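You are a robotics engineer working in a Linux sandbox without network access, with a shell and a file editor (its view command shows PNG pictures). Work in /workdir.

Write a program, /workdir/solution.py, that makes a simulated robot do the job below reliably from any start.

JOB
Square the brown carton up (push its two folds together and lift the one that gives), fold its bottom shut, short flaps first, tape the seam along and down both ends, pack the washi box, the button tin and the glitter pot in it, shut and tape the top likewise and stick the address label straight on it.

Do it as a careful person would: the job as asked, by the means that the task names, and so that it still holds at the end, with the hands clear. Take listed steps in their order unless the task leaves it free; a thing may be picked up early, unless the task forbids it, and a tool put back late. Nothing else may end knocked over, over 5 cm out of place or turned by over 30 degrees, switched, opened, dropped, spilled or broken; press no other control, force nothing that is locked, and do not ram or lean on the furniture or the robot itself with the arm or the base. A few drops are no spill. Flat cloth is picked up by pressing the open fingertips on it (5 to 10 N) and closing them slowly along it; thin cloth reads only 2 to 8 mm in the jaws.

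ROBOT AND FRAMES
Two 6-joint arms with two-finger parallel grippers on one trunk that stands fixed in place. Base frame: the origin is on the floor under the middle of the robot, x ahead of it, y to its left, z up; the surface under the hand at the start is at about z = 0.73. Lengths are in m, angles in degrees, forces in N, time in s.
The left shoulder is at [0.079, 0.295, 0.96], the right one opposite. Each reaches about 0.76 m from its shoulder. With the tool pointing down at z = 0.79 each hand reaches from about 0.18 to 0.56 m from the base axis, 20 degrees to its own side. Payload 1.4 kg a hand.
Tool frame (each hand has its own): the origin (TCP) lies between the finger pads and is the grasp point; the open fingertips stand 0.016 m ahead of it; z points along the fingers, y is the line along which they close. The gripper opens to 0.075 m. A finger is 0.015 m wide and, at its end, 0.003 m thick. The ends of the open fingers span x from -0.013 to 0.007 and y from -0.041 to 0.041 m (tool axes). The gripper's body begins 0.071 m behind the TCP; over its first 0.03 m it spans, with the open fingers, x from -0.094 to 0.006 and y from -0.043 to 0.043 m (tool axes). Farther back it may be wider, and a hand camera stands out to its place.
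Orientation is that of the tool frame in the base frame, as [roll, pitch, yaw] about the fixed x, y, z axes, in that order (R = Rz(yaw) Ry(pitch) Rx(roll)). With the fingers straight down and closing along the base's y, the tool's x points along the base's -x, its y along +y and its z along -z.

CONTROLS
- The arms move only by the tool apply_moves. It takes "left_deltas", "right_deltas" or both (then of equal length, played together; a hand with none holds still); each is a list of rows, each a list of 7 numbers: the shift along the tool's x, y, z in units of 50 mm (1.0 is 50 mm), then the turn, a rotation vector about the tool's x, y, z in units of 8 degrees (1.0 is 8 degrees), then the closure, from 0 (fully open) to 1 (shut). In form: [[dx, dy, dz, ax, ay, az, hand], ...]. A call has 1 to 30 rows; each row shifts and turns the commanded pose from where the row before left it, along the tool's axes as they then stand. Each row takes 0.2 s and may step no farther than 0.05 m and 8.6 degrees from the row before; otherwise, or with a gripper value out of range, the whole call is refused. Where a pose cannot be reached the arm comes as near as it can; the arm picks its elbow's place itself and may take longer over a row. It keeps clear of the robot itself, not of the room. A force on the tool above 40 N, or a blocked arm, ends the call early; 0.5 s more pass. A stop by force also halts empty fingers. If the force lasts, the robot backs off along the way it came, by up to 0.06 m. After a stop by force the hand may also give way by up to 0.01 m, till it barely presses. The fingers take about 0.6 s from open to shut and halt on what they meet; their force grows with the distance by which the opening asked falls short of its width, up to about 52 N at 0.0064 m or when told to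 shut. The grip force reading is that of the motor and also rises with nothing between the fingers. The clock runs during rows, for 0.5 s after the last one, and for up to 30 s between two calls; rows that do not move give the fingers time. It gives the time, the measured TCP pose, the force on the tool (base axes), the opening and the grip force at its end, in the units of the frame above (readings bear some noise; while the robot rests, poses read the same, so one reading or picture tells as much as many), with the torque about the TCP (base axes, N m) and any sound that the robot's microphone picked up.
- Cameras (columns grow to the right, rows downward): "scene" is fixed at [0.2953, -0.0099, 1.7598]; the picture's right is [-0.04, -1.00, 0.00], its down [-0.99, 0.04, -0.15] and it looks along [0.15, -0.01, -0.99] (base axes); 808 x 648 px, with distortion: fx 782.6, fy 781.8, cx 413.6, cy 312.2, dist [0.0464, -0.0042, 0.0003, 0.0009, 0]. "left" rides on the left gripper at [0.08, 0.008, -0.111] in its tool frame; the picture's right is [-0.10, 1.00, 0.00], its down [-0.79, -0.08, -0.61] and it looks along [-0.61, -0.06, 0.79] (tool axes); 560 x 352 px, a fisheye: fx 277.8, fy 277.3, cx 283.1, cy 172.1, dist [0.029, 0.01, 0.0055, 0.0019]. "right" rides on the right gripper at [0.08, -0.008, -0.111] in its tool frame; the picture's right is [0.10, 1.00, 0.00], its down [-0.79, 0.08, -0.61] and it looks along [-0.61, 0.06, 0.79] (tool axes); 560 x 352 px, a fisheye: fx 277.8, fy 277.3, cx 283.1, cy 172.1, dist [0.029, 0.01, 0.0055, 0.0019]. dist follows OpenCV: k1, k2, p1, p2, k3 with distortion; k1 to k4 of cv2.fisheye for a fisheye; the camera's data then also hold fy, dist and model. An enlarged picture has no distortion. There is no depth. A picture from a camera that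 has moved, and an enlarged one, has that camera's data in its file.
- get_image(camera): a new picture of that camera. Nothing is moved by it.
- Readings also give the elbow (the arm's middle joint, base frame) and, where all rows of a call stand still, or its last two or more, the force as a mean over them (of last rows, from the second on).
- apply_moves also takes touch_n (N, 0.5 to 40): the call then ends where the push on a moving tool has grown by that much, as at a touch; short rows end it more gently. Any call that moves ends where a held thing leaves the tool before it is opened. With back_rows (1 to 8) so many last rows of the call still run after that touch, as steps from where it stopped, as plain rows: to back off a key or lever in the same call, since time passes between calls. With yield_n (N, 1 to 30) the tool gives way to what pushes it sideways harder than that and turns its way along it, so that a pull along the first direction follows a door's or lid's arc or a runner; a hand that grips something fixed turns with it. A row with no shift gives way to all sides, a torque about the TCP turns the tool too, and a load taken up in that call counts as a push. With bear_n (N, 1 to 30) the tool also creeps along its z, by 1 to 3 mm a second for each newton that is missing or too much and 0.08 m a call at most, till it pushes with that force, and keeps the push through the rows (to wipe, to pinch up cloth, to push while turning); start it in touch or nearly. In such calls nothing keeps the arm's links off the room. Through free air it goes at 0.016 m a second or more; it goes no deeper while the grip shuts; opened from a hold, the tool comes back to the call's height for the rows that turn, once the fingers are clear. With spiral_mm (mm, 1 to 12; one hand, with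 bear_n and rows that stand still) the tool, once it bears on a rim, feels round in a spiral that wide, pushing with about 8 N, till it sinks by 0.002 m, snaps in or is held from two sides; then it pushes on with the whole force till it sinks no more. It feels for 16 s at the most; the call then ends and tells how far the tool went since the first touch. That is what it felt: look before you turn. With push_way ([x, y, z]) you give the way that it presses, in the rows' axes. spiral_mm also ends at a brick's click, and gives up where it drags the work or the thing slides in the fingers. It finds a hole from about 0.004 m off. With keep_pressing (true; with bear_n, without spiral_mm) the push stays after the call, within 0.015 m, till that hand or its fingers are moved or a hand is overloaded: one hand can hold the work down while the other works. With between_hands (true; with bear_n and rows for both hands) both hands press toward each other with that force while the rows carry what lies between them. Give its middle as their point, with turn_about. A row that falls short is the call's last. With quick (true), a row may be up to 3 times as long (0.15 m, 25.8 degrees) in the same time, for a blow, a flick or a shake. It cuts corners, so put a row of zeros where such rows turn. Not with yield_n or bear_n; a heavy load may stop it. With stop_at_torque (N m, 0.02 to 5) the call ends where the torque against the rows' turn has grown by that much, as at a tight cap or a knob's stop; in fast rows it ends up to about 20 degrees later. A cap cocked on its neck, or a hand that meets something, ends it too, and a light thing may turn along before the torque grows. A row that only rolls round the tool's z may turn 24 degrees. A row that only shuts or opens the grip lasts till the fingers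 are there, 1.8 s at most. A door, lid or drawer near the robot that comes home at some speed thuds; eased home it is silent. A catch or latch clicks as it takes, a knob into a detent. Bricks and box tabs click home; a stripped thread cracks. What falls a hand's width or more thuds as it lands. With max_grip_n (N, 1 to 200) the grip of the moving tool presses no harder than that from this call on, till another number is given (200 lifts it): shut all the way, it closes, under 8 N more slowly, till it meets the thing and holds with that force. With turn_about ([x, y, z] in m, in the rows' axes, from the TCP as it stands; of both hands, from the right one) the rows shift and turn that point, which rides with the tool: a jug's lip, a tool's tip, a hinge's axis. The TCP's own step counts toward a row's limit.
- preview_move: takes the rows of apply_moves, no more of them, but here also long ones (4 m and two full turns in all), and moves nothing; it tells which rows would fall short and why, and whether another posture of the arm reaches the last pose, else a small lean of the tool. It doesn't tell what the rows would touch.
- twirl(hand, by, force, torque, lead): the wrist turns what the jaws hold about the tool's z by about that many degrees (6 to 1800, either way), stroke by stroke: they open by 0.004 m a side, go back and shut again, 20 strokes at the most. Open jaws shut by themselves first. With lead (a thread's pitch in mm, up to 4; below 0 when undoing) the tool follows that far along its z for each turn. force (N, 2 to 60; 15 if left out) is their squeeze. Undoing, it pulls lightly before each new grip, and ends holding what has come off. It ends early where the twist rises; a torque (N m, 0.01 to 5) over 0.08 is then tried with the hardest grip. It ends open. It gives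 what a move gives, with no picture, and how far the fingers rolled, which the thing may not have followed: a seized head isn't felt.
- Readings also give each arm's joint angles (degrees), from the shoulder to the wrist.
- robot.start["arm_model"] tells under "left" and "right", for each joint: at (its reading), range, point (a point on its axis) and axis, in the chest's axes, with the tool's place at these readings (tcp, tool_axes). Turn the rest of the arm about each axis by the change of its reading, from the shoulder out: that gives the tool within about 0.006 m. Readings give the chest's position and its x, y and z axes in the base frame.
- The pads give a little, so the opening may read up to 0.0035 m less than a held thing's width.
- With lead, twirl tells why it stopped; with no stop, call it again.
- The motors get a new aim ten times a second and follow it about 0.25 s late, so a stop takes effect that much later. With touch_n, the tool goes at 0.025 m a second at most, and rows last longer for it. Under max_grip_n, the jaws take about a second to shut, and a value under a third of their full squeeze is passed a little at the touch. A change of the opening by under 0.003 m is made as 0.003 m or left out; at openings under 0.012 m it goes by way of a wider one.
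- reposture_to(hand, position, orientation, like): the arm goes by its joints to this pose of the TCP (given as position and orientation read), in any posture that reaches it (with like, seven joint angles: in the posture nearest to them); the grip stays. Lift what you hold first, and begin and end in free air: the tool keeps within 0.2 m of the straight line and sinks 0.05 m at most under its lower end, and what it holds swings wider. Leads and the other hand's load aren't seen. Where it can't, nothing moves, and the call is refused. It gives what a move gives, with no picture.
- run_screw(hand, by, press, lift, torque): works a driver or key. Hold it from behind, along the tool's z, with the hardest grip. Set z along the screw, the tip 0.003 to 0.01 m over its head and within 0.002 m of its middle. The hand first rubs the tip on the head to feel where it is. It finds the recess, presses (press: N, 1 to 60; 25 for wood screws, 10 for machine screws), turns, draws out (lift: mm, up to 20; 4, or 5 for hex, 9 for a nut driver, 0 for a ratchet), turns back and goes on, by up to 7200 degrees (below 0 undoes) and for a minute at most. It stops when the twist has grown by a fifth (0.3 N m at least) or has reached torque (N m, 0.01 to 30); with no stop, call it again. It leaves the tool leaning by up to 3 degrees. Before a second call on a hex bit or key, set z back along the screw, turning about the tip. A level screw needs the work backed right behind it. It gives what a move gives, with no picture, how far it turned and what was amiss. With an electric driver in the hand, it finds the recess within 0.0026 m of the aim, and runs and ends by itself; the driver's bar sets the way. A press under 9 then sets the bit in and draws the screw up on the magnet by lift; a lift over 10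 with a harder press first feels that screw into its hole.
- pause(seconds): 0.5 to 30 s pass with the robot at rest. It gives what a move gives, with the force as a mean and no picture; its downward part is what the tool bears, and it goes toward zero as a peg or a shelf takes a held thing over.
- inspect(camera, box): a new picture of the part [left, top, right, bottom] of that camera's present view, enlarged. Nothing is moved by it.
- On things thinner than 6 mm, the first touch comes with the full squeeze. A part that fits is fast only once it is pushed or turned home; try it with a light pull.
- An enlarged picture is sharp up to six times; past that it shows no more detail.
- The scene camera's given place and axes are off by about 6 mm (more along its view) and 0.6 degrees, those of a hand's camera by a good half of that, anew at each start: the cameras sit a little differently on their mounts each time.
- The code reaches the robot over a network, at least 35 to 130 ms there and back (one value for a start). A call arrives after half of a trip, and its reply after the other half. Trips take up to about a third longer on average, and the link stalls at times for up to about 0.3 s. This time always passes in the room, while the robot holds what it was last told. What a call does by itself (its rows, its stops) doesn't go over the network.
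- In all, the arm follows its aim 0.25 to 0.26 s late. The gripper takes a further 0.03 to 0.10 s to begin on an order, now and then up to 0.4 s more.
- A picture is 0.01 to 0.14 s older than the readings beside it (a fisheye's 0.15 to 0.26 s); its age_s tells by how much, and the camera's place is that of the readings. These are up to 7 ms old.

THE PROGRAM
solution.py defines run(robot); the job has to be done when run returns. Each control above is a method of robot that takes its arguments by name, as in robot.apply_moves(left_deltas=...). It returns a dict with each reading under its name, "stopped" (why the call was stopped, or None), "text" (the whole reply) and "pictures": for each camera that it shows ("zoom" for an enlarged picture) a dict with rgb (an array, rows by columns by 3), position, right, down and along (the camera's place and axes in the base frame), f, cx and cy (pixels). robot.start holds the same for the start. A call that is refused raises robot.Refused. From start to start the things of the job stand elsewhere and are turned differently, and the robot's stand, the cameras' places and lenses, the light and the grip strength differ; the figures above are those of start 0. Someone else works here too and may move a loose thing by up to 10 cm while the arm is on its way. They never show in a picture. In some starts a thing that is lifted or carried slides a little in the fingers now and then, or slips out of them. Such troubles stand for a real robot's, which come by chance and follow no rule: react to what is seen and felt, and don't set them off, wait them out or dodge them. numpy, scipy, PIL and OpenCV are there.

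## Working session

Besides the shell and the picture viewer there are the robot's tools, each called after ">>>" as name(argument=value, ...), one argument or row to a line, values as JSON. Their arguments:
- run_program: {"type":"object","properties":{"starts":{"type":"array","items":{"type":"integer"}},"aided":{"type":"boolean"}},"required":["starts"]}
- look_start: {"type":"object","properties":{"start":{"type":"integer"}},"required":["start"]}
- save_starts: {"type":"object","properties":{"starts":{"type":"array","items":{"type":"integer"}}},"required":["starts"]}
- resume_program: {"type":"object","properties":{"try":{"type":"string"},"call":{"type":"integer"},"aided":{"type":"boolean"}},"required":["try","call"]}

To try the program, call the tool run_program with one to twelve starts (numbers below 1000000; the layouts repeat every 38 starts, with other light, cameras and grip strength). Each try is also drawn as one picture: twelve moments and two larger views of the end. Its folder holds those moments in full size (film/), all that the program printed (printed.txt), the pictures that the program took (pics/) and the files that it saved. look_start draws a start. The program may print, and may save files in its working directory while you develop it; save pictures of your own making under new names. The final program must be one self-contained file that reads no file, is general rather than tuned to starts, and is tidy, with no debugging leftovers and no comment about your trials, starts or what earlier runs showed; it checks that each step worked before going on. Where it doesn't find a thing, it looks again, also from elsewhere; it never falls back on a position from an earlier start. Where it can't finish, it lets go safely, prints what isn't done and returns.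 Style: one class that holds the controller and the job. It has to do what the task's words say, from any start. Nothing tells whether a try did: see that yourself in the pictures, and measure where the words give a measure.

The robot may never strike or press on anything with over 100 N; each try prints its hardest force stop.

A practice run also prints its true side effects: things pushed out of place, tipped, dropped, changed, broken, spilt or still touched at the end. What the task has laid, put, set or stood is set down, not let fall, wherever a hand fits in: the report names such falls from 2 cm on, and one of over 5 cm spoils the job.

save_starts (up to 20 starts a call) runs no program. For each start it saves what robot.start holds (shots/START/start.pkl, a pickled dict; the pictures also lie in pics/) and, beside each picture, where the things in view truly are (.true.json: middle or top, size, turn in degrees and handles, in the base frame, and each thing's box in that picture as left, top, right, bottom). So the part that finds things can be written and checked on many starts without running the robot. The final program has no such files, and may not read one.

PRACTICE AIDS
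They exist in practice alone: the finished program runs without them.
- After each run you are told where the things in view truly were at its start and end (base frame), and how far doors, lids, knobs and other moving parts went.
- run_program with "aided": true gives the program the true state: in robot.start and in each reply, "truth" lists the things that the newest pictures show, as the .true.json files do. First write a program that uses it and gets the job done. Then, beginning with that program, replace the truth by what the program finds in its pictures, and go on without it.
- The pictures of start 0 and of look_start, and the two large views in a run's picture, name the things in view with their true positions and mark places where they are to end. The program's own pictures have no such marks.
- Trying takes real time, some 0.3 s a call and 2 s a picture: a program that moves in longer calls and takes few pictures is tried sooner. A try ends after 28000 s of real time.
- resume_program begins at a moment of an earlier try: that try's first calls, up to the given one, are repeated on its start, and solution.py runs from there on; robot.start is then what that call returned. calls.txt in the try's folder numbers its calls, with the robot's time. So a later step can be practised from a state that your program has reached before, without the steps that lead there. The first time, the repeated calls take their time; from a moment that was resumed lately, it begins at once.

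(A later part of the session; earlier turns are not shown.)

```bash
cd /workdir && cat src/30_see.py src/40_carton.py
```

```text
    # Looking

    def develop(self, name, picture):
        """Adds to a picture its tints, as they differ from that of the table."""
        camera = dict(picture, **{key: np.array(picture[key], float) for key in ('position', 'right', 'down', 'along')})
        camera['position'] -= self.eye_error * (name == 'scene')
        if name not in self.wood:
            self.wood[name] = table_tint(camera)
        return dict(camera, tints=tints(camera['rgb']) - self.wood[name])

    def look(self, point=None, size=0.55):
        """A picture of the scene camera, enlarged round a point where one is given."""
        if point is None:
            return self.develop('scene', self.robot.get_image(camera='scene')['pictures']['scene'])
        half = self.eye['f'] * size / 2 / np.linalg.norm(point - self.eye['position']) * np.array([1, 0.85])
        corner = np.clip(project(self.eye, point) - half, 0, np.maximum(self.eye['size'] - 2 * half, 0))
        box = np.r_[corner, np.minimum(corner + 2 * half, self.eye['size'])].astype(int).tolist()
        return self.develop('scene', self.robot.inspect(camera='scene', box=box)['pictures']['zoom'])

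    def glance(self, hand):
        return self.develop(hand, self.robot.get_image(camera=hand)['pictures'][hand])

    def peek(self, hand, target, eye):
        """A picture of a hand's camera, taken from a point toward a target."""
        lens = axes_from([-0.61, -0.06 * SIDE[hand], 0.79], Z)
        turns = [turn(target - eye, roll) @ axes_from(target - eye, X) @ lens.T for roll in range(0, 360, 15)]
        poses = [(eye - axes @ [0.08, 0.008 * SIDE[hand], -0.111], axes) for axes in turns]
        self.closure[hand] = OPEN
        self.travel(hand, *max(poses, key=lambda pose: min(margin(hand, *pose), 700 * clearance(*pose, self.others()))))
        return self.glance(hand)

    def views(self, point):
        """Pictures of a place from one side after the other."""
        self.park()
        yield self.look(point, 0.7)
        hand = HANDS[int(point[1] < 0)]
        base = np.array([0.06, 0.3 * SIDE[hand], point[2]])
        for aside in (0, -12, 12):
            reach = min(np.linalg.norm(point - base) - 0.05, 0.42)
            camera = self.peek(hand, point, base + turn(Z, aside) @ unit(point - base) * reach + 0.33 * Z)
            self.park()
            yield camera

    def search(self, name, fit, point):
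        """What a fit finds in the first picture that shows a thing near a point."""
        for camera in self.views(point):
            found = fit(camera, point)
            if found:
                return found
        raise RuntimeError(f'the {name} was not found')

    def survey(self):
        """Learns the table's colour in each camera, and finds the table's edge, the wall and the leaflet."""
        for hand in HANDS:
            self.develop(hand, self.robot.start['pictures'][hand])
        self.park()
        camera = self.look()
        self.eye = dict(camera, rgb=None, tints=None, size=np.array(camera['rgb'].shape[1::-1]))
        self.edge, self.things['wall'], self.things['leaflet'] = find_room(camera)

    def calibrate(self):
        """Finds how far the scene camera is off, by where it shows the fingertips in front of the flat carton."""
        errors = []
        for hand, along, heights in (('left', 0.06, (0.2, 0.11)), ('right', -0.2, (0.11, 0.2))):
            self.closure[hand] = SHUT
            ray = unit(self.eye['position'] - self.at(-0.03, along, 0))
            for height in heights:
                point = self.at(-0.03, along, 0) + ray * height / ray[2]
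                poses = [tip(point, leaning(hand, lean, forward)) for lean in range(-45, 46, 15) for forward in (0, 15, 30)]
                self.swing(**{hand: max(poses, key=lambda pose: abs(pose[1][:, 1] @ ray) + min(margin(hand, *pose) - 8, 0))})
                shift = fit_fingers(shrunk(self.look(point, 0.2), 2), *self.pose(hand))
                errors.append(shift - ray * shift[2] / ray[2])
            self.park(hand)
        self.eye_error = np.mean(errors, axis=0)

    def find_carton(self, *levels):
        """Looks how the carton is placed. levels tell how it may be: LYING, UPENDED or UPRIGHT. Returns the picture."""
        self.park()
        masked = [cuboid(*feeder_parts(*self.label)[0]._replace(size=(0.2, 0.35, 0)))]
        for _ in range(3):
            near = self.things['carton'].top
            camera = self.look(np.r_[near[:2], TABLE + 0.09], 0.6)
            fits = {level: fit_tube(camera, masked, near) if level == LYING else fit_carton(camera, masked, level, near)
                    for level in levels or [self.level]}
            self.level = max(fits, key=lambda level: fits[level][0])
            _, self.middle, self.yaw, self.shear, self.flaps = fits[self.level]
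            self.things['carton'] = carton_block(self.middle, self.yaw, self.shear, self.flaps)
            if np.linalg.norm((self.things['carton'].top - near)[:2]) < 0.07:
                break
        return camera

    def expect_carton(self, place):
        self.things['carton'] = self.things['carton']._replace(top=np.r_[place[:2], self.things['carton'].top[2]])

    def find_label(self):
        self.label = self.search('label', fit_feeder, self.label[0])
        self.things['feeder'] = Block(self.label[0] + 0.014 * turn(Z, self.label[1]) @ Y, self.label[1], (0.12, 0.142, 0.075))

    def find_thing(self, name):
        self.things[name] = self.search(name, lambda camera, near: fit_thing(camera, name, near, 0.25), self.things[name].top)

    def find_gun(self):
        """Looks for the tape gun where it should be, then all over the right of the table."""
        self.closure['right'] = OPEN
        for pose in (self.gun_grasp(*self.gun, self.best_hold(self.gun), 0.13),
                     *(tip([x, y, 1.0], DOWN) for x, y in ((0.33, -0.53), (0.42, -0.45), (0.3, -0.68), (0.2, -0.45)))):
            self.travel('right', *pose)
            if self.sight_gun():
                return
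        raise RuntimeError('the tape gun was not found')

    def sight_gun(self):
        seen = fit_gun(self.glance('right'), *self.gun)
        if seen:
            self.gun, self.flipped = seen
        return bool(seen)

    # The carton

    def plant(self, hand):
        """Lowers the fingertips in small steps till they lag behind their aim."""
        least = np.inf
        for _ in range(12):
            self.shift(**{hand: -0.004 * Z})
            lag = self.lag(hand)[2]
            if lag - least > 0.004:
                return self.tip_of(hand)[2]
            least = min(least, lag + 0.001)
        raise RuntimeError('the fingertips did not meet the table')

    def catch_fold(self, spot, along):
        """Pushes the right fingertips from a spot against the fold. False where they pass over it."""
        axes = self.goal['right'][1]
        self.move(right=[tip(spot - 0.01 * along + 0.012 * Z, axes), tip(spot - 0.01 * along, axes)])
        for _ in range(2):
            self.shift(right=0.005 * along)
            self.trim('right')
        reach = (self.tip_of('left') - self.tip_of('right')) @ along - 2 * (HALF_LENGTH + HALF_WIDTH) + 0.035
        self.shift(0.005, right=reach * along)
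        return self.lag('right') @ along < -0.01

    def raise_fold(self, along):
        """Presses the folds together and lifts the right one. False where the carton stays flat."""
        start = {hand: self.tip_of(hand) * [1, 1, 0] + (self.tip_of(hand) - self.lag(hand)) * Z for hand in HANDS}
        stages = ((2, 12), (3, 20), (8, 20), (14, 14), (22, 9), (32, 6), (45, 4))
        left = [(*tip(start['left'], self.goal['left'][1]), -0.85 * force * along) for _, force in stages]
        right = [(*tip(start['right'] + 0.16 * ((1 - cos(angle)) * along + (sin(angle) - sin(2)) * Z),
                       self.goal['right'][1]), force * along) for angle, force in stages]
        self.move(0.008, 3, left=left, right=right)
        if np.linalg.norm(self.tip_of('left') - self.tip_of('right')) < np.linalg.norm(start['left'] - start['right']) - 0.02:
            return True
        self.move(0.012, left=(*left[0][:2], 0 * Z), right=[(*pose[:2], 0 * Z) for pose in right[::-2]])
        return False

    def slide_flat(self):
        """Draws the flat carton to the work place under two fingertips."""
        def station(middle, yaw, up):
            return {hand: tip(middle + turn(Z, yaw) @ [-0.03, along, 0] + up * Z, leaning(hand, 12, 18))
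                    for hand, along in (('left', 0.04), ('right', -0.19))}

        middle, yaw = self.middle, self.yaw
        self.closure.update(left=SHUT, right=SHUT)
        self.swing(**station(middle, yaw, 0.16))
        self.move(**station(middle, yaw, 0.035))
        self.trim(*HANDS)
        self.move(**station(middle, yaw, 0.022))
        depth = {hand: self.plant(hand) - TABLE for hand in HANDS}
        self.move(0.012, **{hand: [(*station(middle + (self.place - middle) * part, yaw * (1 - part), depth[hand])[hand], -9 * Z)
                                   for part in (0, 0.33, 0.67, 1)] for hand in HANDS})
        self.shift(0.012, **{hand: -self.lag(hand) * [1, 1, 0] for hand in HANDS})
        self.lift(0.12, *HANDS)

    def square_up(self):
        """Opens the flat carton into a tube and bends it past square, so that it springs back to nearly square."""
        def room(lean, aside=0):
            return clearance(*tip(spot['left'] - aside * along, leaning('left', lean, 8, yaw)), self.others('carton'), SHUT) > 0.02

        yaw, along = self.yaw, turn(Z, self.yaw) @ Y
        spot = {'left': self.at(0, 0.126, 0), 'right': self.at(0, -0.287, 0)}
        lean = next((lean for lean in (32, 24, 16, 8) if room(lean)), 0)
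        aside = next((aside for aside in np.arange(0, 0.1, 0.01) if room(32, aside)), 0.1)
        axes = {'left': leaning('left', lean, 8, yaw), 'right': leaning('right', 20, 0, yaw)}
        self.closure.update(left=SHUT, right=SHUT)
        self.swing(**{hand: tip(spot[hand] + 0.16 * Z, axes[hand]) for hand in HANDS})
        self.move(**{hand: tip(spot[hand] + 0.028 * Z, axes[hand]) for hand in HANDS})
        self.trim(*HANDS)
        self.shift(left=-0.014 * Z, right=-0.014 * Z)
        self.plant('left')
        spot['right'][2] = self.plant('right') + 0.012
        for _ in range(7):
            if not self.catch_fold(spot['right'], along):
                spot['right'][2] -= 0.002
            elif self.raise_fold(along):
                break
            else:
                spot['right'][2] += 0.0025
        else:
            raise RuntimeError('the carton did not open')

        def wall(angle):
            return 0.16 * (sin(angle) * Z - cos(angle) * along)

        def corner(angle, squeeze, press):
            return (*tip(hinge + wall(angle), leaning('right', np.interp(angle, [45, 85], [20, 32]), 5, yaw)),
                    squeeze * along - press * unit(wall(angle)))

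        if aside:
            axes['left'] = leaning('left', 32, 8, yaw)
            self.move(0.006, 3, left=tip(self.tip_of('left') - aside * along + 0.002 * Z, axes['left']),
                      right=(self.goal['right'][0] - aside * along, self.goal['right'][1]))
        hinge = self.goal['right'][0] + FINGERTIP * self.goal['right'][1][:, 2] - wall(45)
        self.move(0.012, right=[corner(58, 4, 0), corner(72, 3, 1), corner(85, 1, 4), corner(95, 0, 5)])
        self.move(left=[(self.goal['left'][0] + by, axes['left'], 0 * Z) for by in (0.02 * along + 0.03 * Z, 0.03 * along + 0.1 * Z, 0.115 * along + 0.225 * Z)])
        self.move(0.012, right=[corner(angle, 0, 5) for angle in (105, 115, 125, 135)])
        self.wait(15)
        self.move(0.015, right=[corner(angle, 0, 4) for angle in (120, 105, 92)])
        position, axes, _ = corner(88, 0, 0)
        self.move(right=(position + 0.05 * Z, axes, 0 * Z))

    def stand_up(self):
        """Takes the lying tube by its upper flap and rears it onto its far end."""
        def held(crease, pitch, yaw=0):
            axes = axes_from(turn(Z, yaw) @ turn(Y, pitch) @ X, -turn(Z, yaw) @ Y)
            return crease - 0.05 * axes[:, 2], axes

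        def reared(angle):
            return self.place - HALF_WIDTH * X + turn(Y, angle) @ [-FLAP - WALL - 0.004, 0, 0.16]

        crease, yaw = self.at(-WALL / 2, -0.16 * cos(self.shear), 0.16 * sin(self.shear) + 0.004), self.yaw
        ahead, axes = turn(Z, yaw) @ X, held(crease, 28, yaw)[1]
        mouth = crease - 0.047 * ahead + 0.01 * Z
        self.closure['right'] = OPEN
        steep = held(crease, np.interp(crease[0], [0.35, 0.41], [45, 28]), yaw)[1]
        self.swing(right=(mouth - 0.065 * ahead + 0.1 * Z, steep))
        self.move(right=(mouth - 0.065 * ahead + 0.005 * Z, steep))
        self.trim('right')
        self.move(0.012, right=(mouth, axes))
        self.grip(20, right=SHUT)
        self.move(0.015, right=[held(crease + 0.05 * Z - 0.03 * ahead, 42, yaw)] + [
            held(reared(angle), pitch) for angle, pitch in ((30, 55), (45, 68), (60, 80), (75, 82), (90, 82))])
        self.grip(right=0.5)
        self.shift(right=-0.065 * self.goal['right'][1][:, 2])

    def clasp(self, axle, yaw, reach, force=0):
        """Poses of both hands, their fingertips facing each other along an axle."""
        along = turn(Z, yaw) @ Y
        axes = {hand: leaning(hand, 40, 12, 0.8 * yaw) if SIDE[hand] * yaw > 0
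                else leaning(hand, 40 + 0.15 * abs(yaw), 12 + 0.45 * abs(yaw)) for hand in HANDS}
        return {hand: (*tip(axle + SIDE[hand] * reach * along, axes[hand]), -SIDE[hand] * force * along) for hand in HANDS}

    def through(self, stations, step=0.02):
        return self.move(step, **{hand: [station[hand] for station in stations] for hand in HANDS})

    def turn_over(self, landing):
        """Lifts the carton between the fingertips so that its bottom swings down, and rolls it onto the table."""
        def held(ahead, height, reach=HALF_LENGTH, force=12):
            return self.clasp(landing + ahead * X + height * Z, 0, reach, force)

        axle = self.at(-0.018, 0, -0.081)
        self.closure.update(left=SHUT, right=SHUT)
        self.swing(**self.clasp(axle + 0.13 * Z, self.yaw, HALF_LENGTH + 0.05))
        self.move(**self.clasp(axle, self.yaw, HALF_LENGTH + 0.03))
        self.trim(*HANDS)
        self.through([self.clasp(axle + up * Z, self.yaw, HALF_LENGTH, force) for up, force in ((0, 0), (0, 12), (0.075, 12))], 0.008)
        self.through([held(-0.08, 0.17), held(-0.085, 0.148)], 0.012)
        self.wait(1.5)
        self.through([held(-0.045, 0.126), held(-0.005, 0.102), held(0.018, 0.078), held(0.018, 0.078, force=0)], 0.008)
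        self.expect_carton(landing)
        self.through([held(0.018, 0.08, HALF_LENGTH + 0.035, 0), held(0.018, 0.21, HALF_LENGTH + 0.05, 0)])

    def slide(self, place, by):
        """Takes the standing carton between the fingertips, draws it to a place and turns it.

        Returns the angle by which it was turned, which the reach of the arms may keep below the one asked."""
        grip = wrap(self.yaw + np.clip(by, -16, 16), 90) - np.clip(by, -16, 16)
        half = HALF_LENGTH if abs(wrap(grip - self.yaw, 180)) < 45 else HALF_WIDTH
        by = np.clip(grip + by, -48, 48) - grip
        middle, clear = self.middle - 0.028 * Z, 0.065 + 0.045 * cos(self.flaps.min())
        way = (place - middle) * [1, 1, 0]
        self.closure.update(left=SHUT, right=SHUT)
        self.swing(**self.clasp(middle + clear * Z, grip, half + 0.035))
        self.move(**self.clasp(middle, grip, half + 0.028))
        self.trim(*HANDS)
        self.move(0.012, **self.clasp(middle, grip, half - 0.01))
        self.through([self.clasp(middle + way * part, grip + by * part, half - 0.01) for part in np.linspace(0.2, 1, 5)]
                     + [self.clasp(middle + way, grip + by, half + 0.025)], 0.012)
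        self.expect_carton(place)
        self.move(**self.clasp(middle + way + clear * Z, grip + by, half + 0.03))
        return by

    def arrange(self, place, by):
        """Brings the standing carton to a place and turns it by an angle, in as many goes as it takes."""
        for _ in range(8):
            if abs(by) < 8 and np.linalg.norm((self.middle - place)[:2]) < 0.022:
                return
            before = self.yaw
            asked = self.slide(place, by)
            self.find_carton()
            by -= asked + wrap(self.yaw - before - asked, 180)
        raise RuntimeError('the carton could not be brought into place')

    def at(self, across, along, up):
        """A point given from the middle of the carton's rim, or of its lower wall while it lies."""
        return self.middle + turn(Z, self.yaw) @ [across, along, up]

    def spread_long_flaps(self):
        """Bends the long flaps a little outward, so that the short ones pass between them."""
        def station(across, up):
            return {'left': tip(self.at(-across, 0.03, up), leaning('left', 38, 0, self.yaw)),
                    'right': tip(self.at(across, 0.03, up), leaning('right', 30, 25, self.yaw))}

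        self.closure.update(left=SHUT, right=SHUT)
        self.swing(left=tip(self.at(-0.055, 0.11, 0.12), leaning('left', 38, 0)),
                   right=tip(self.at(0.04, -0.08, 0.12), leaning('right', 30, 25)))
        self.through([station(0.05, 0.11), station(0.05, 0.06)])
        self.through([station(0.112, 0.06), station(0.05, 0.06), station(0.05, 0.11)], 0.012)

    def fold_short_flaps(self):
        def station(angle, radius=0.06):
            return {hand: tip(self.at(0, SIDE[hand] * (0.111 - radius * sin(angle)), radius * cos(angle)),
                              leaning(hand, 28, 15)) for hand in HANDS}

        self.closure.update(left=SHUT, right=SHUT)
        self.swing(**station(-30, 0.11))
        self.move(**station(-35))
        self.trim(*HANDS)
        self.through([station(angle) for angle in range(-20, 131, 15)], 0.012)
        self.wait(5)
        self.through([station(angle) for angle in (100, 70, 40)] + [station(20, 0.12)])

    def fold_long_flaps(self):
        """The right hand holds the short flaps down till the near flap covers them, then fetches the far one."""
        def near(angle, radius=0.058, force=0, lean=0):
            return (*tip(self.at(radius * sin(angle) - 0.086, 0.07, radius * cos(angle)), leaning('left', 35, lean, self.yaw)),
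                    force * turn(Z, self.yaw) @ [cos(angle), 0, -sin(angle)])

        def far(angle, radius=0.06, force=0):
            axes = leaning('right', 35, np.interp(angle, [20, 90], [24, 10]), self.yaw)
            return (*tip(self.at(0.086 - radius * sin(angle), 0.045, radius * cos(angle)), axes),
                    force * turn(Z, self.yaw) @ [-cos(angle), 0, -sin(angle)])

        bar = slanting('right', 48, 10, self.yaw)
        self.swing(left=near(-21, 0.14), right=tip(self.at(0.03, 0.05, 0.12), bar))
        self.trim(*HANDS)
        self.move(0.015, left=near(-28, 0.085), right=tip(self.at(0.03, 0.05, -0.02), bar))
        self.move(0.008, left=[near(-19, 0.061), near(-6, 0.05), near(20, 0.045), near(48, 0.048)])
        self.move(right=tip(self.at(0.04, 0.012, 0.12), bar))
        self.swing(right=far(0, 0.13))
        self.move(right=[far(-18, 0.12), far(-32, 0.07), far(-10)])
        self.move(0.008, left=[near(55, 0.05, 2), near(65, 0.052, 4), near(78, 0.055, 6), near(92, force=9), near(92, force=9, lean=28)],
                  right=[far(0, force=1), far(2, force=2), far(2, force=1), far(0)])
        self.move(0.012, right=[far(15, force=1), far(35, force=3), far(50, force=4), far(70, force=5), far(92, force=8)])
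        self.wait(10)
        self.move(left=near(25, 0.1, lean=15), right=far(20, 0.11))
```

```bash
cd /workdir && cat src/50_tape.py src/60_pack.py
```

```text
    # The tape gun

    def gun_grasp(self, handle, yaw, hold, up=0):
        """The pose that holds the lying gun by its handle. hold gives the tool's axes in those of the gun."""
        return handle + turn(Z, yaw) @ GUN_GRIP + up * Z, turn(Z, yaw) @ hold

    def best_hold(self, *places):
        """A hold with which the right hand reaches the gun at each of these places."""
        def worth(hold):
            poses = [self.gun_grasp(*place, hold, up) for place in places for up in (0, 0.08)]
            return min(min(margin('right', *pose), 500 * clearance(*pose, self.others()), 8) for pose in poses)

        return max((turn(Y, -lean) @ turn(Z, roll) @ DOWN for roll in (0, 180) for lean in (25, 10, 35, -5, -20)), key=worth)

    def gun_lies_at(self, place):
        return np.linalg.norm(self.gun[0] - place[0]) < 0.03 and abs(wrap(self.gun[1] - place[1])) < 12

    def grip_gun(self, hold, back=0, force=200):
        """Closes the fingers on the gun's handle, so far back from the usual spot."""
        def grasp(up):
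            return self.gun_grasp(self.gun[0] - back * turn(Z, self.gun[1]) @ X, self.gun[1], hold, up)

        expected, flipped = self.gun, self.flipped
        self.closure['right'] = OPEN
        self.travel('right', *grasp(0.08))
        self.trim('right')
        if not (self.sight_gun() and self.gun_lies_at(expected) and self.flipped == flipped):
            raise InterruptedError('the tape gun is not where it was')
        self.gun_home = self.gun_home or self.gun
        self.move(0.015, right=[grasp(0.05), grasp(0)])
        self.grip(force, right=SHUT)
        if abs(self.now['right_opening'] - HANDLE_WIDTH) > 0.006:
            self.grip(right=OPEN)
            raise InterruptedError('the fingers missed the handle of the tape gun')

    def take_gun(self, hold):
        self.grip_gun(hold)
        self.hold, self.load['right'] = hold, (hold.T @ (GUN_MIDDLE - GUN_GRIP), GUN_WEIGHT * Z)
        self.shift(0.015, right=0.075 * Z)

    def lay_gun(self, place):
        self.pivot['right'] = FINGERTIP * Z
        self.swing(right=self.gun_grasp(*place, self.hold, 0.075))
        self.move(0.015, right=self.gun_grasp(*place, self.hold, 0.035))
        self.trim('right')
        self.move(0.008, right=self.gun_grasp(*place, self.hold, 0.005))
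        self.load['right'] = 0 * Z, 0 * Z
        self.move(0.004, 2, right=self.gun_grasp(*place, self.hold))
        self.grip(right=OPEN)
        self.gun, self.hold = place, None
        self.shift(right=0.12 * Z)

    def turn_gun_over(self):
        """Lifts the gun loosely by the end of its handle till it hangs, and lowers it onto its other side."""
        def propped(nose, angle, up=0):
            handle, yaw = self.gun_rest
            return self.gun_grasp(handle + (nose - 0.27 * cos(angle)) * turn(Z, yaw) @ X, yaw, other, 0.25 * sin(angle) + up)

        hold = self.best_hold(self.gun)
        other = CARRYING_HOLD if hold[0, 0] > 0 else TAPING_HOLD
        self.grip_gun(hold, 0.065, 15)
        position, axes = self.goal['right']
        inward = (np.array([0.06, -0.3, 0]) - position) * [1, 1, 0]
        self.move(0.012, right=(position + 0.29 * Z + inward * max(1 - 0.4 / np.linalg.norm(inward), 0), axes))
        self.swing(right=propped(0.05, 90, 0.04))
        self.wait(2)
        self.move(0.01, right=[propped(*stage) for stage in ((0.05, 90), (0.05, 70), (0.05, 50), (0.07, 35), (0.14, 15), (0.205, 0))])
        self.grip(right=OPEN)
        self.gun = self.gun_rest
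        self.lift(0.12, 'right')

    def bring_gun(self, place):
        """Sees to it that the gun lies at a place, the right way up."""
        def carry():
            if self.flipped:
                return self.turn_gun_over()
            self.take_gun(self.best_hold(self.gun, place))
            self.lay_gun(place)

        def there():
            self.find_gun()
            return self.gun_lies_at(place) and not self.flipped

        if not there():
            self.insist('moving the tape gun', carry, there, 6)

    def roller_at(self, along, up, pitch, across=0):
        """The tool pose that puts the middle of the gun's roller at a point by the seam. At pitch 0 the gun hangs down."""
        seam = turn(Z, self.yaw) @ Y
        nose, side = -cos(pitch) * Z - sin(pitch) * seam, sin(pitch) * Z - cos(pitch) * seam
        gun = np.column_stack([nose, side, np.cross(nose, side)])
        return self.at(across, along, up) + gun @ (GUN_GRIP - ROLLER), gun @ TAPING_HOLD

    def hold_down(self):
        """Presses both long flaps shut under the open left fingers."""
        axes = slanting('left', 48, -1, self.yaw) @ turn(Z, 180)
        self.closure['left'] = OPEN
        self.swing(left=tip(self.at(0, 0.07, 0.1), axes))
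        self.move(left=tip(self.at(0, 0.07, 0.06), axes))
        self.trim('left')
        self.move(0.008, left=[tip(self.at(0, 0.07, 0.03), axes), (*tip(self.at(0, 0.07, 0), axes), -20 * Z)])

    def tape_half(self):
        """Rolls tape up the right end of the carton and along the seam past the middle, then tears it off."""
        def roller(along, up, inward=0, down=0):
            return (*self.roller_at(along, up, -20, -0.004), inward * seam - down * Z)

        wall, top, seam = -HALF_LENGTH - ROLLER_RADIUS, ROLLER_RADIUS, turn(Z, self.yaw) @ Y
        self.bring_gun(self.gun_rest)
        self.hold_down()
        self.take_gun(TAPING_HOLD)
        self.shift(right=0.1 * Z)
        self.pivot['right'] = TAPING_HOLD.T @ (ROLLER - GUN_GRIP)
        self.swing(right=roller(wall - 0.07, 0.05))
        self.move(right=[roller(wall - 0.04, 0.02), roller(wall - 0.035, -0.062)])
        self.trim('right')
        self.move(0.008, right=[roller(wall - 0.025, -0.062), roller(wall, -0.062, 12)])
        self.move(0.005, right=roller(wall, -0.02, 12))
        wall += self.lag('right') @ seam - 0.009
        self.move(0.005, right=roller(wall, -0.014, 6))
        for up in np.arange(-0.006, 0.025, 0.005):
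            self.move(0.005, right=roller(wall, up, 4))
            if self.lag('right') @ seam > 0.014:
                break
        self.move(0.005, right=roller(wall + 0.012, up, 3, 6))
        self.move(0.005, right=roller(wall + 0.024, top - 0.004, 3, 12))
        self.move(0.006, right=roller(0.025, top - 0.004, 3, 12))
        self.move(0.015, right=[roller(0.02, 0.04), roller(-0.02, 0.12)])
        self.move(right=roller(wall - 0.07, 0.1))
        self.lift(0.1, 'left')
        self.lay_gun(self.gun_rest)

    def half_taped(self):
        """Whether tape runs up the right end and along the shut seam to its middle."""
        across = np.linspace(-0.065, 0.065, 66)
        seam, top = abs(across) < 0.004, grid(across, np.linspace(0.015 - HALF_LENGTH, 0, 50), 0)
        wall = grid(across, np.linspace(-0.035, -0.012, 12), -HALF_LENGTH)[..., [0, 2, 1]]
        side = self.peek('right', self.at(0, -HALF_LENGTH, -0.01), self.at(-0.01, -HALF_LENGTH - 0.16, 0.11))
        scene = self.find_carton()
        covers = [tape_cover(camera, self.middle + points @ turn(Z, self.yaw).T) for camera, points in ((side, wall), (side, top), (scene, top))]
        down, *along = (cover[seam].mean() for cover in covers)
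        return down > 0.8 and max(along) > 0.9 and self.flaps[2:].min() > 70

    # The goods

    def others(self, name=None):
        return [block for other, block in self.things.items() if other != name]

    def grasp(self, thing, yaw, lean):
        """The pose that takes a thing by its sides, the camera toward yaw + 180 and lowered by the lean."""
        length, width, height = thing.size
        offset = [0.45 * (width - length), 0, FINGERTIP * cos(lean) - 0.011 - 0.2 * height]
        return thing.top + turn(Z, yaw) @ offset, leaning('left', 0, lean, yaw)

    def best_grasp(self, hand, name, thing, leans):
        """Worth, yaw and lean of the best way to take a thing. The worth is below zero where there is none."""
        def worth(yaw, lean):
            position, axes = self.grasp(thing, yaw, lean)
            reach = min(margin(hand, position + up * Z, axes) for up in (0, 0.07)) - 2
            return reach if reach < 0 else min(1.5 * reach, 1000 * clearance(position, axes, blocks) - 5, 20) * (1 - abs(lean) / 150)

        blocks = self.others(name)
        yaws = range(-180, 180, 12) if thing.size[0] == thing.size[1] else (thing.yaw, thing.yaw + 180)
        return max((worth(yaw, lean), yaw, lean) for yaw in yaws for lean in leans)

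    def take(self, hand, name, yaw, lean):
        """Lifts a thing a little. False where it turns out to lie elsewhere."""
        thing = self.things[name]
        position, axes = self.grasp(thing, yaw, lean)
        self.closure[hand] = OPEN
        self.travel(hand, position + 0.065 * Z, axes)
        self.trim(hand)
        seen = fit_thing(self.glance(hand), name, thing.top, 0.12)
        if not seen:
            raise InterruptedError(f'the {name} is not where it was')
        if np.linalg.norm(seen.top - thing.top) > 0.025 or abs(wrap(seen.yaw - thing.yaw, 180)) > 12:
            self.things[name] = seen
            return False
        self.move(0.012, **{hand: [(position + seen.top - thing.top + up * Z, axes) for up in (0.045, 0)]})
        self.grip(12, **{hand: SHUT})
        self.shift(0.015, **{hand: 0.07 * Z})
        if abs(self.now[hand + '_opening'] - GOODS[name][1]) > 0.008:
            self.shift(0.015, **{hand: -0.07 * Z})
            self.grip(**{hand: OPEN})
            raise InterruptedError(f'the fingers missed the {name}')
        return True

    def travel(self, hand, position, axes):
        """Goes to a pose by way of a height that clears the open carton."""
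        self.rise(hand)
        self.swing(**{hand: (np.r_[position[:2], self.ceiling(position)], axes)})
        if self.ceiling(position) > position[2]:
            self.move(**{hand: (position, axes)})

    def rise(self, *hands):
        for hand in hands:
            height = self.ceiling(self.goal[hand][0]) - self.goal[hand][0][2]
            if height > 0:
                self.lift(height, hand)

    def ceiling(self, position):
        near = distance(np.r_[position[:2], TABLE], self.things['carton'])
        return max(position[2], np.interp(near, [0.1, 0.2], [self.things['carton'].top[2] + 0.07, 0.9]), 0.9)

    def set_down(self, hand, name, pose):
        """Lowers a held thing from a little above a pose, lets go of it and draws the hand up."""
        self.move(0.015, **{hand: (pose[0] + 0.02 * Z, pose[1])})
        self.trim(hand)
        self.move(0.006, **{hand: (pose[0] - 0.002 * Z, pose[1])})
        self.grip(**{hand: 1 - (GOODS[name][1] + 0.012) / 0.075})
        self.shift(0.015, **{hand: 0.055 * Z})

    def free_spot(self, hand, name, lean):
        """Where a hand at this lean can put a thing so that the right hand can take it for the carton."""
        best = 0, None, None
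        for x in self.place[0] + np.arange(-0.05, 0.11, 0.035):
            for y in np.arange(-0.145, -0.04, 0.02):
                for yaw in range(-120, 121, 30):
                    spot = Block(np.array([x, y, TABLE + GOODS[name][2]]), yaw, GOODS[name])
                    position, axes = self.grasp(spot, yaw, lean)
                    worth = min(1.5 * margin(hand, position + 0.07 * Z, axes) - 3, 1.5 * margin(hand, position, axes) - 3,
                                1000 * clearance(position, axes, self.others(name)) - 5, 25,
                                1000 * min(distance(spot.top, block) for block in self.others(name)) - 500 * spot.size[0] - 15)
                    if worth > best[0]:
                        worth = min(worth, self.best_grasp('right', name, spot, [SLOTS[name][2]])[0])
                        best = max(best, (worth, spot, yaw), key=lambda choice: choice[0])
        return best[1:]

    def bring_near(self, hand, name, yaw, lean):
        """Moves a thing to where the right hand reaches it with the fingers down."""
        spot, turned = self.free_spot(hand, name, lean)
        if spot is None:
            raise RuntimeError(f'there is no room for the {name} beside the carton')
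        if self.take(hand, name, yaw, lean):
            position, axes = self.grasp(spot, turned, lean)
            self.travel(hand, position + 0.06 * Z, axes)
            self.set_down(hand, name, (position, axes))
            self.things[name] = spot

    def draw_near(self, name):
        """Draws a thing that no hand can take toward the left arm, under its fingertips."""
        def pressing(point, roll):
            heading = np.degrees(np.arctan2(point[1] - 0.3, point[0] - 0.06))
            poses = [tip(point, leaning('left', 0, lean, heading) @ turn(Z, roll)) for lean in range(10, 61, 5)]
            return next((pose for pose in poses if margin('left', pose[0] + 0.04 * Z, pose[1]) > 5), poses[-1])

        def worth(by, roll):
            way = [thing.top + part * by for part in (0, 0.33, 0.67, 1)]
            room = min(min(distance(point, block) for point in way[1:] for block in blocks) - thing.size[0] / 2,
                       *(clearance(*pressing(point, roll), blocks) for point in way))
            return 4 * min(room, 0.015) - max(np.hypot(way[-1][0] - 0.06, way[-1][1] - 0.3), 0.5) - 0.1 * np.linalg.norm(by)

        thing, blocks = self.things[name], self.others(name)
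        by, roll = max(((length * turn(Z, heading) @ X, roll) for length in (0.05, 0.1, 0.15, 0.2)
                        for heading in range(90, 271, 15) for roll in (-90, 90)), key=lambda choice: worth(*choice))
        position, axes = pressing(thing.top, roll)
        self.closure['left'] = SHUT
        self.travel('left', position + 0.03 * Z, axes)
        self.trim('left')
        self.move(0.008, left=[(position, axes)] + [(*pressing(thing.top + part * by, roll), -7 * Z) for part in (0, 0.33, 0.67, 1)])
        self.move(left=(*pressing(thing.top + by + 0.05 * Z, roll), 0 * Z))

    def put_in(self, name, yaw):
        """Takes a thing with the right hand and sets it on the carton's floor."""
        across, along, lean = SLOTS[name]

        def over(across, along, up):
            spot = Block(self.at(across, along, 0) * [1, 1, 0] + (FLOOR + GOODS[name][2] + up) * Z, 0, GOODS[name])
            return self.grasp(spot, self.yaw - 90, lean)

        entry = 0.8 * along - 0.007
        if not self.take('right', name, yaw, lean):
            return False
        self.travel('right', *over(0, entry, 0.19))
        self.trim('right')
        self.move(0.02, right=[over(0, entry, 0.07), over(across, along, 0.055)])
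        self.set_down('right', name, over(across, along, 0))
        self.move(0.02, right=[over(0, entry, 0.08), over(0, entry, 0.19)])
        return True

    def is_packed(self, name):
        """Looks into the carton for a thing."""
        camera = self.peek('right', self.at(0, 0, -WALL), self.at(0, -0.03, 0.27))
        seen = fit_thing(camera, name, np.r_[self.middle[:2], FLOOR + GOODS[name][2]], HALF_LENGTH, -0.4)
        return bool(seen) and distance(seen.top, self.things['carton']) == 0

    def advance(self, name):
        """Takes a thing one step toward the carton. True where that step has put it in."""
        thing = self.things[name]
        worth, yaw, _ = self.best_grasp('right', name, thing, [SLOTS[name][2]])
        if worth > 3:
            return self.put_in(name, yaw)
        (worth, yaw, lean), hand = max((self.best_grasp(hand, name, thing, range(20, 45, 6)), hand) for hand in HANDS)
        if worth > 0:
            self.bring_near(hand, name, yaw, lean)
        else:
            self.draw_near(name)
        return False

    def pack(self, name):
        for _ in range(10):
            try:
                self.find_carton()
                if not self.advance(name):
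                    self.rise(*HANDS)
                    continue
            except InterruptedError:
                self.recover()
            if not self.is_packed(name):
                self.find_thing(name)
                if distance(self.things[name].top, self.things['carton']) > 0:
                    continue
            del self.things[name]
            return
        raise RuntimeError(f'the {name} is not in the carton')
```

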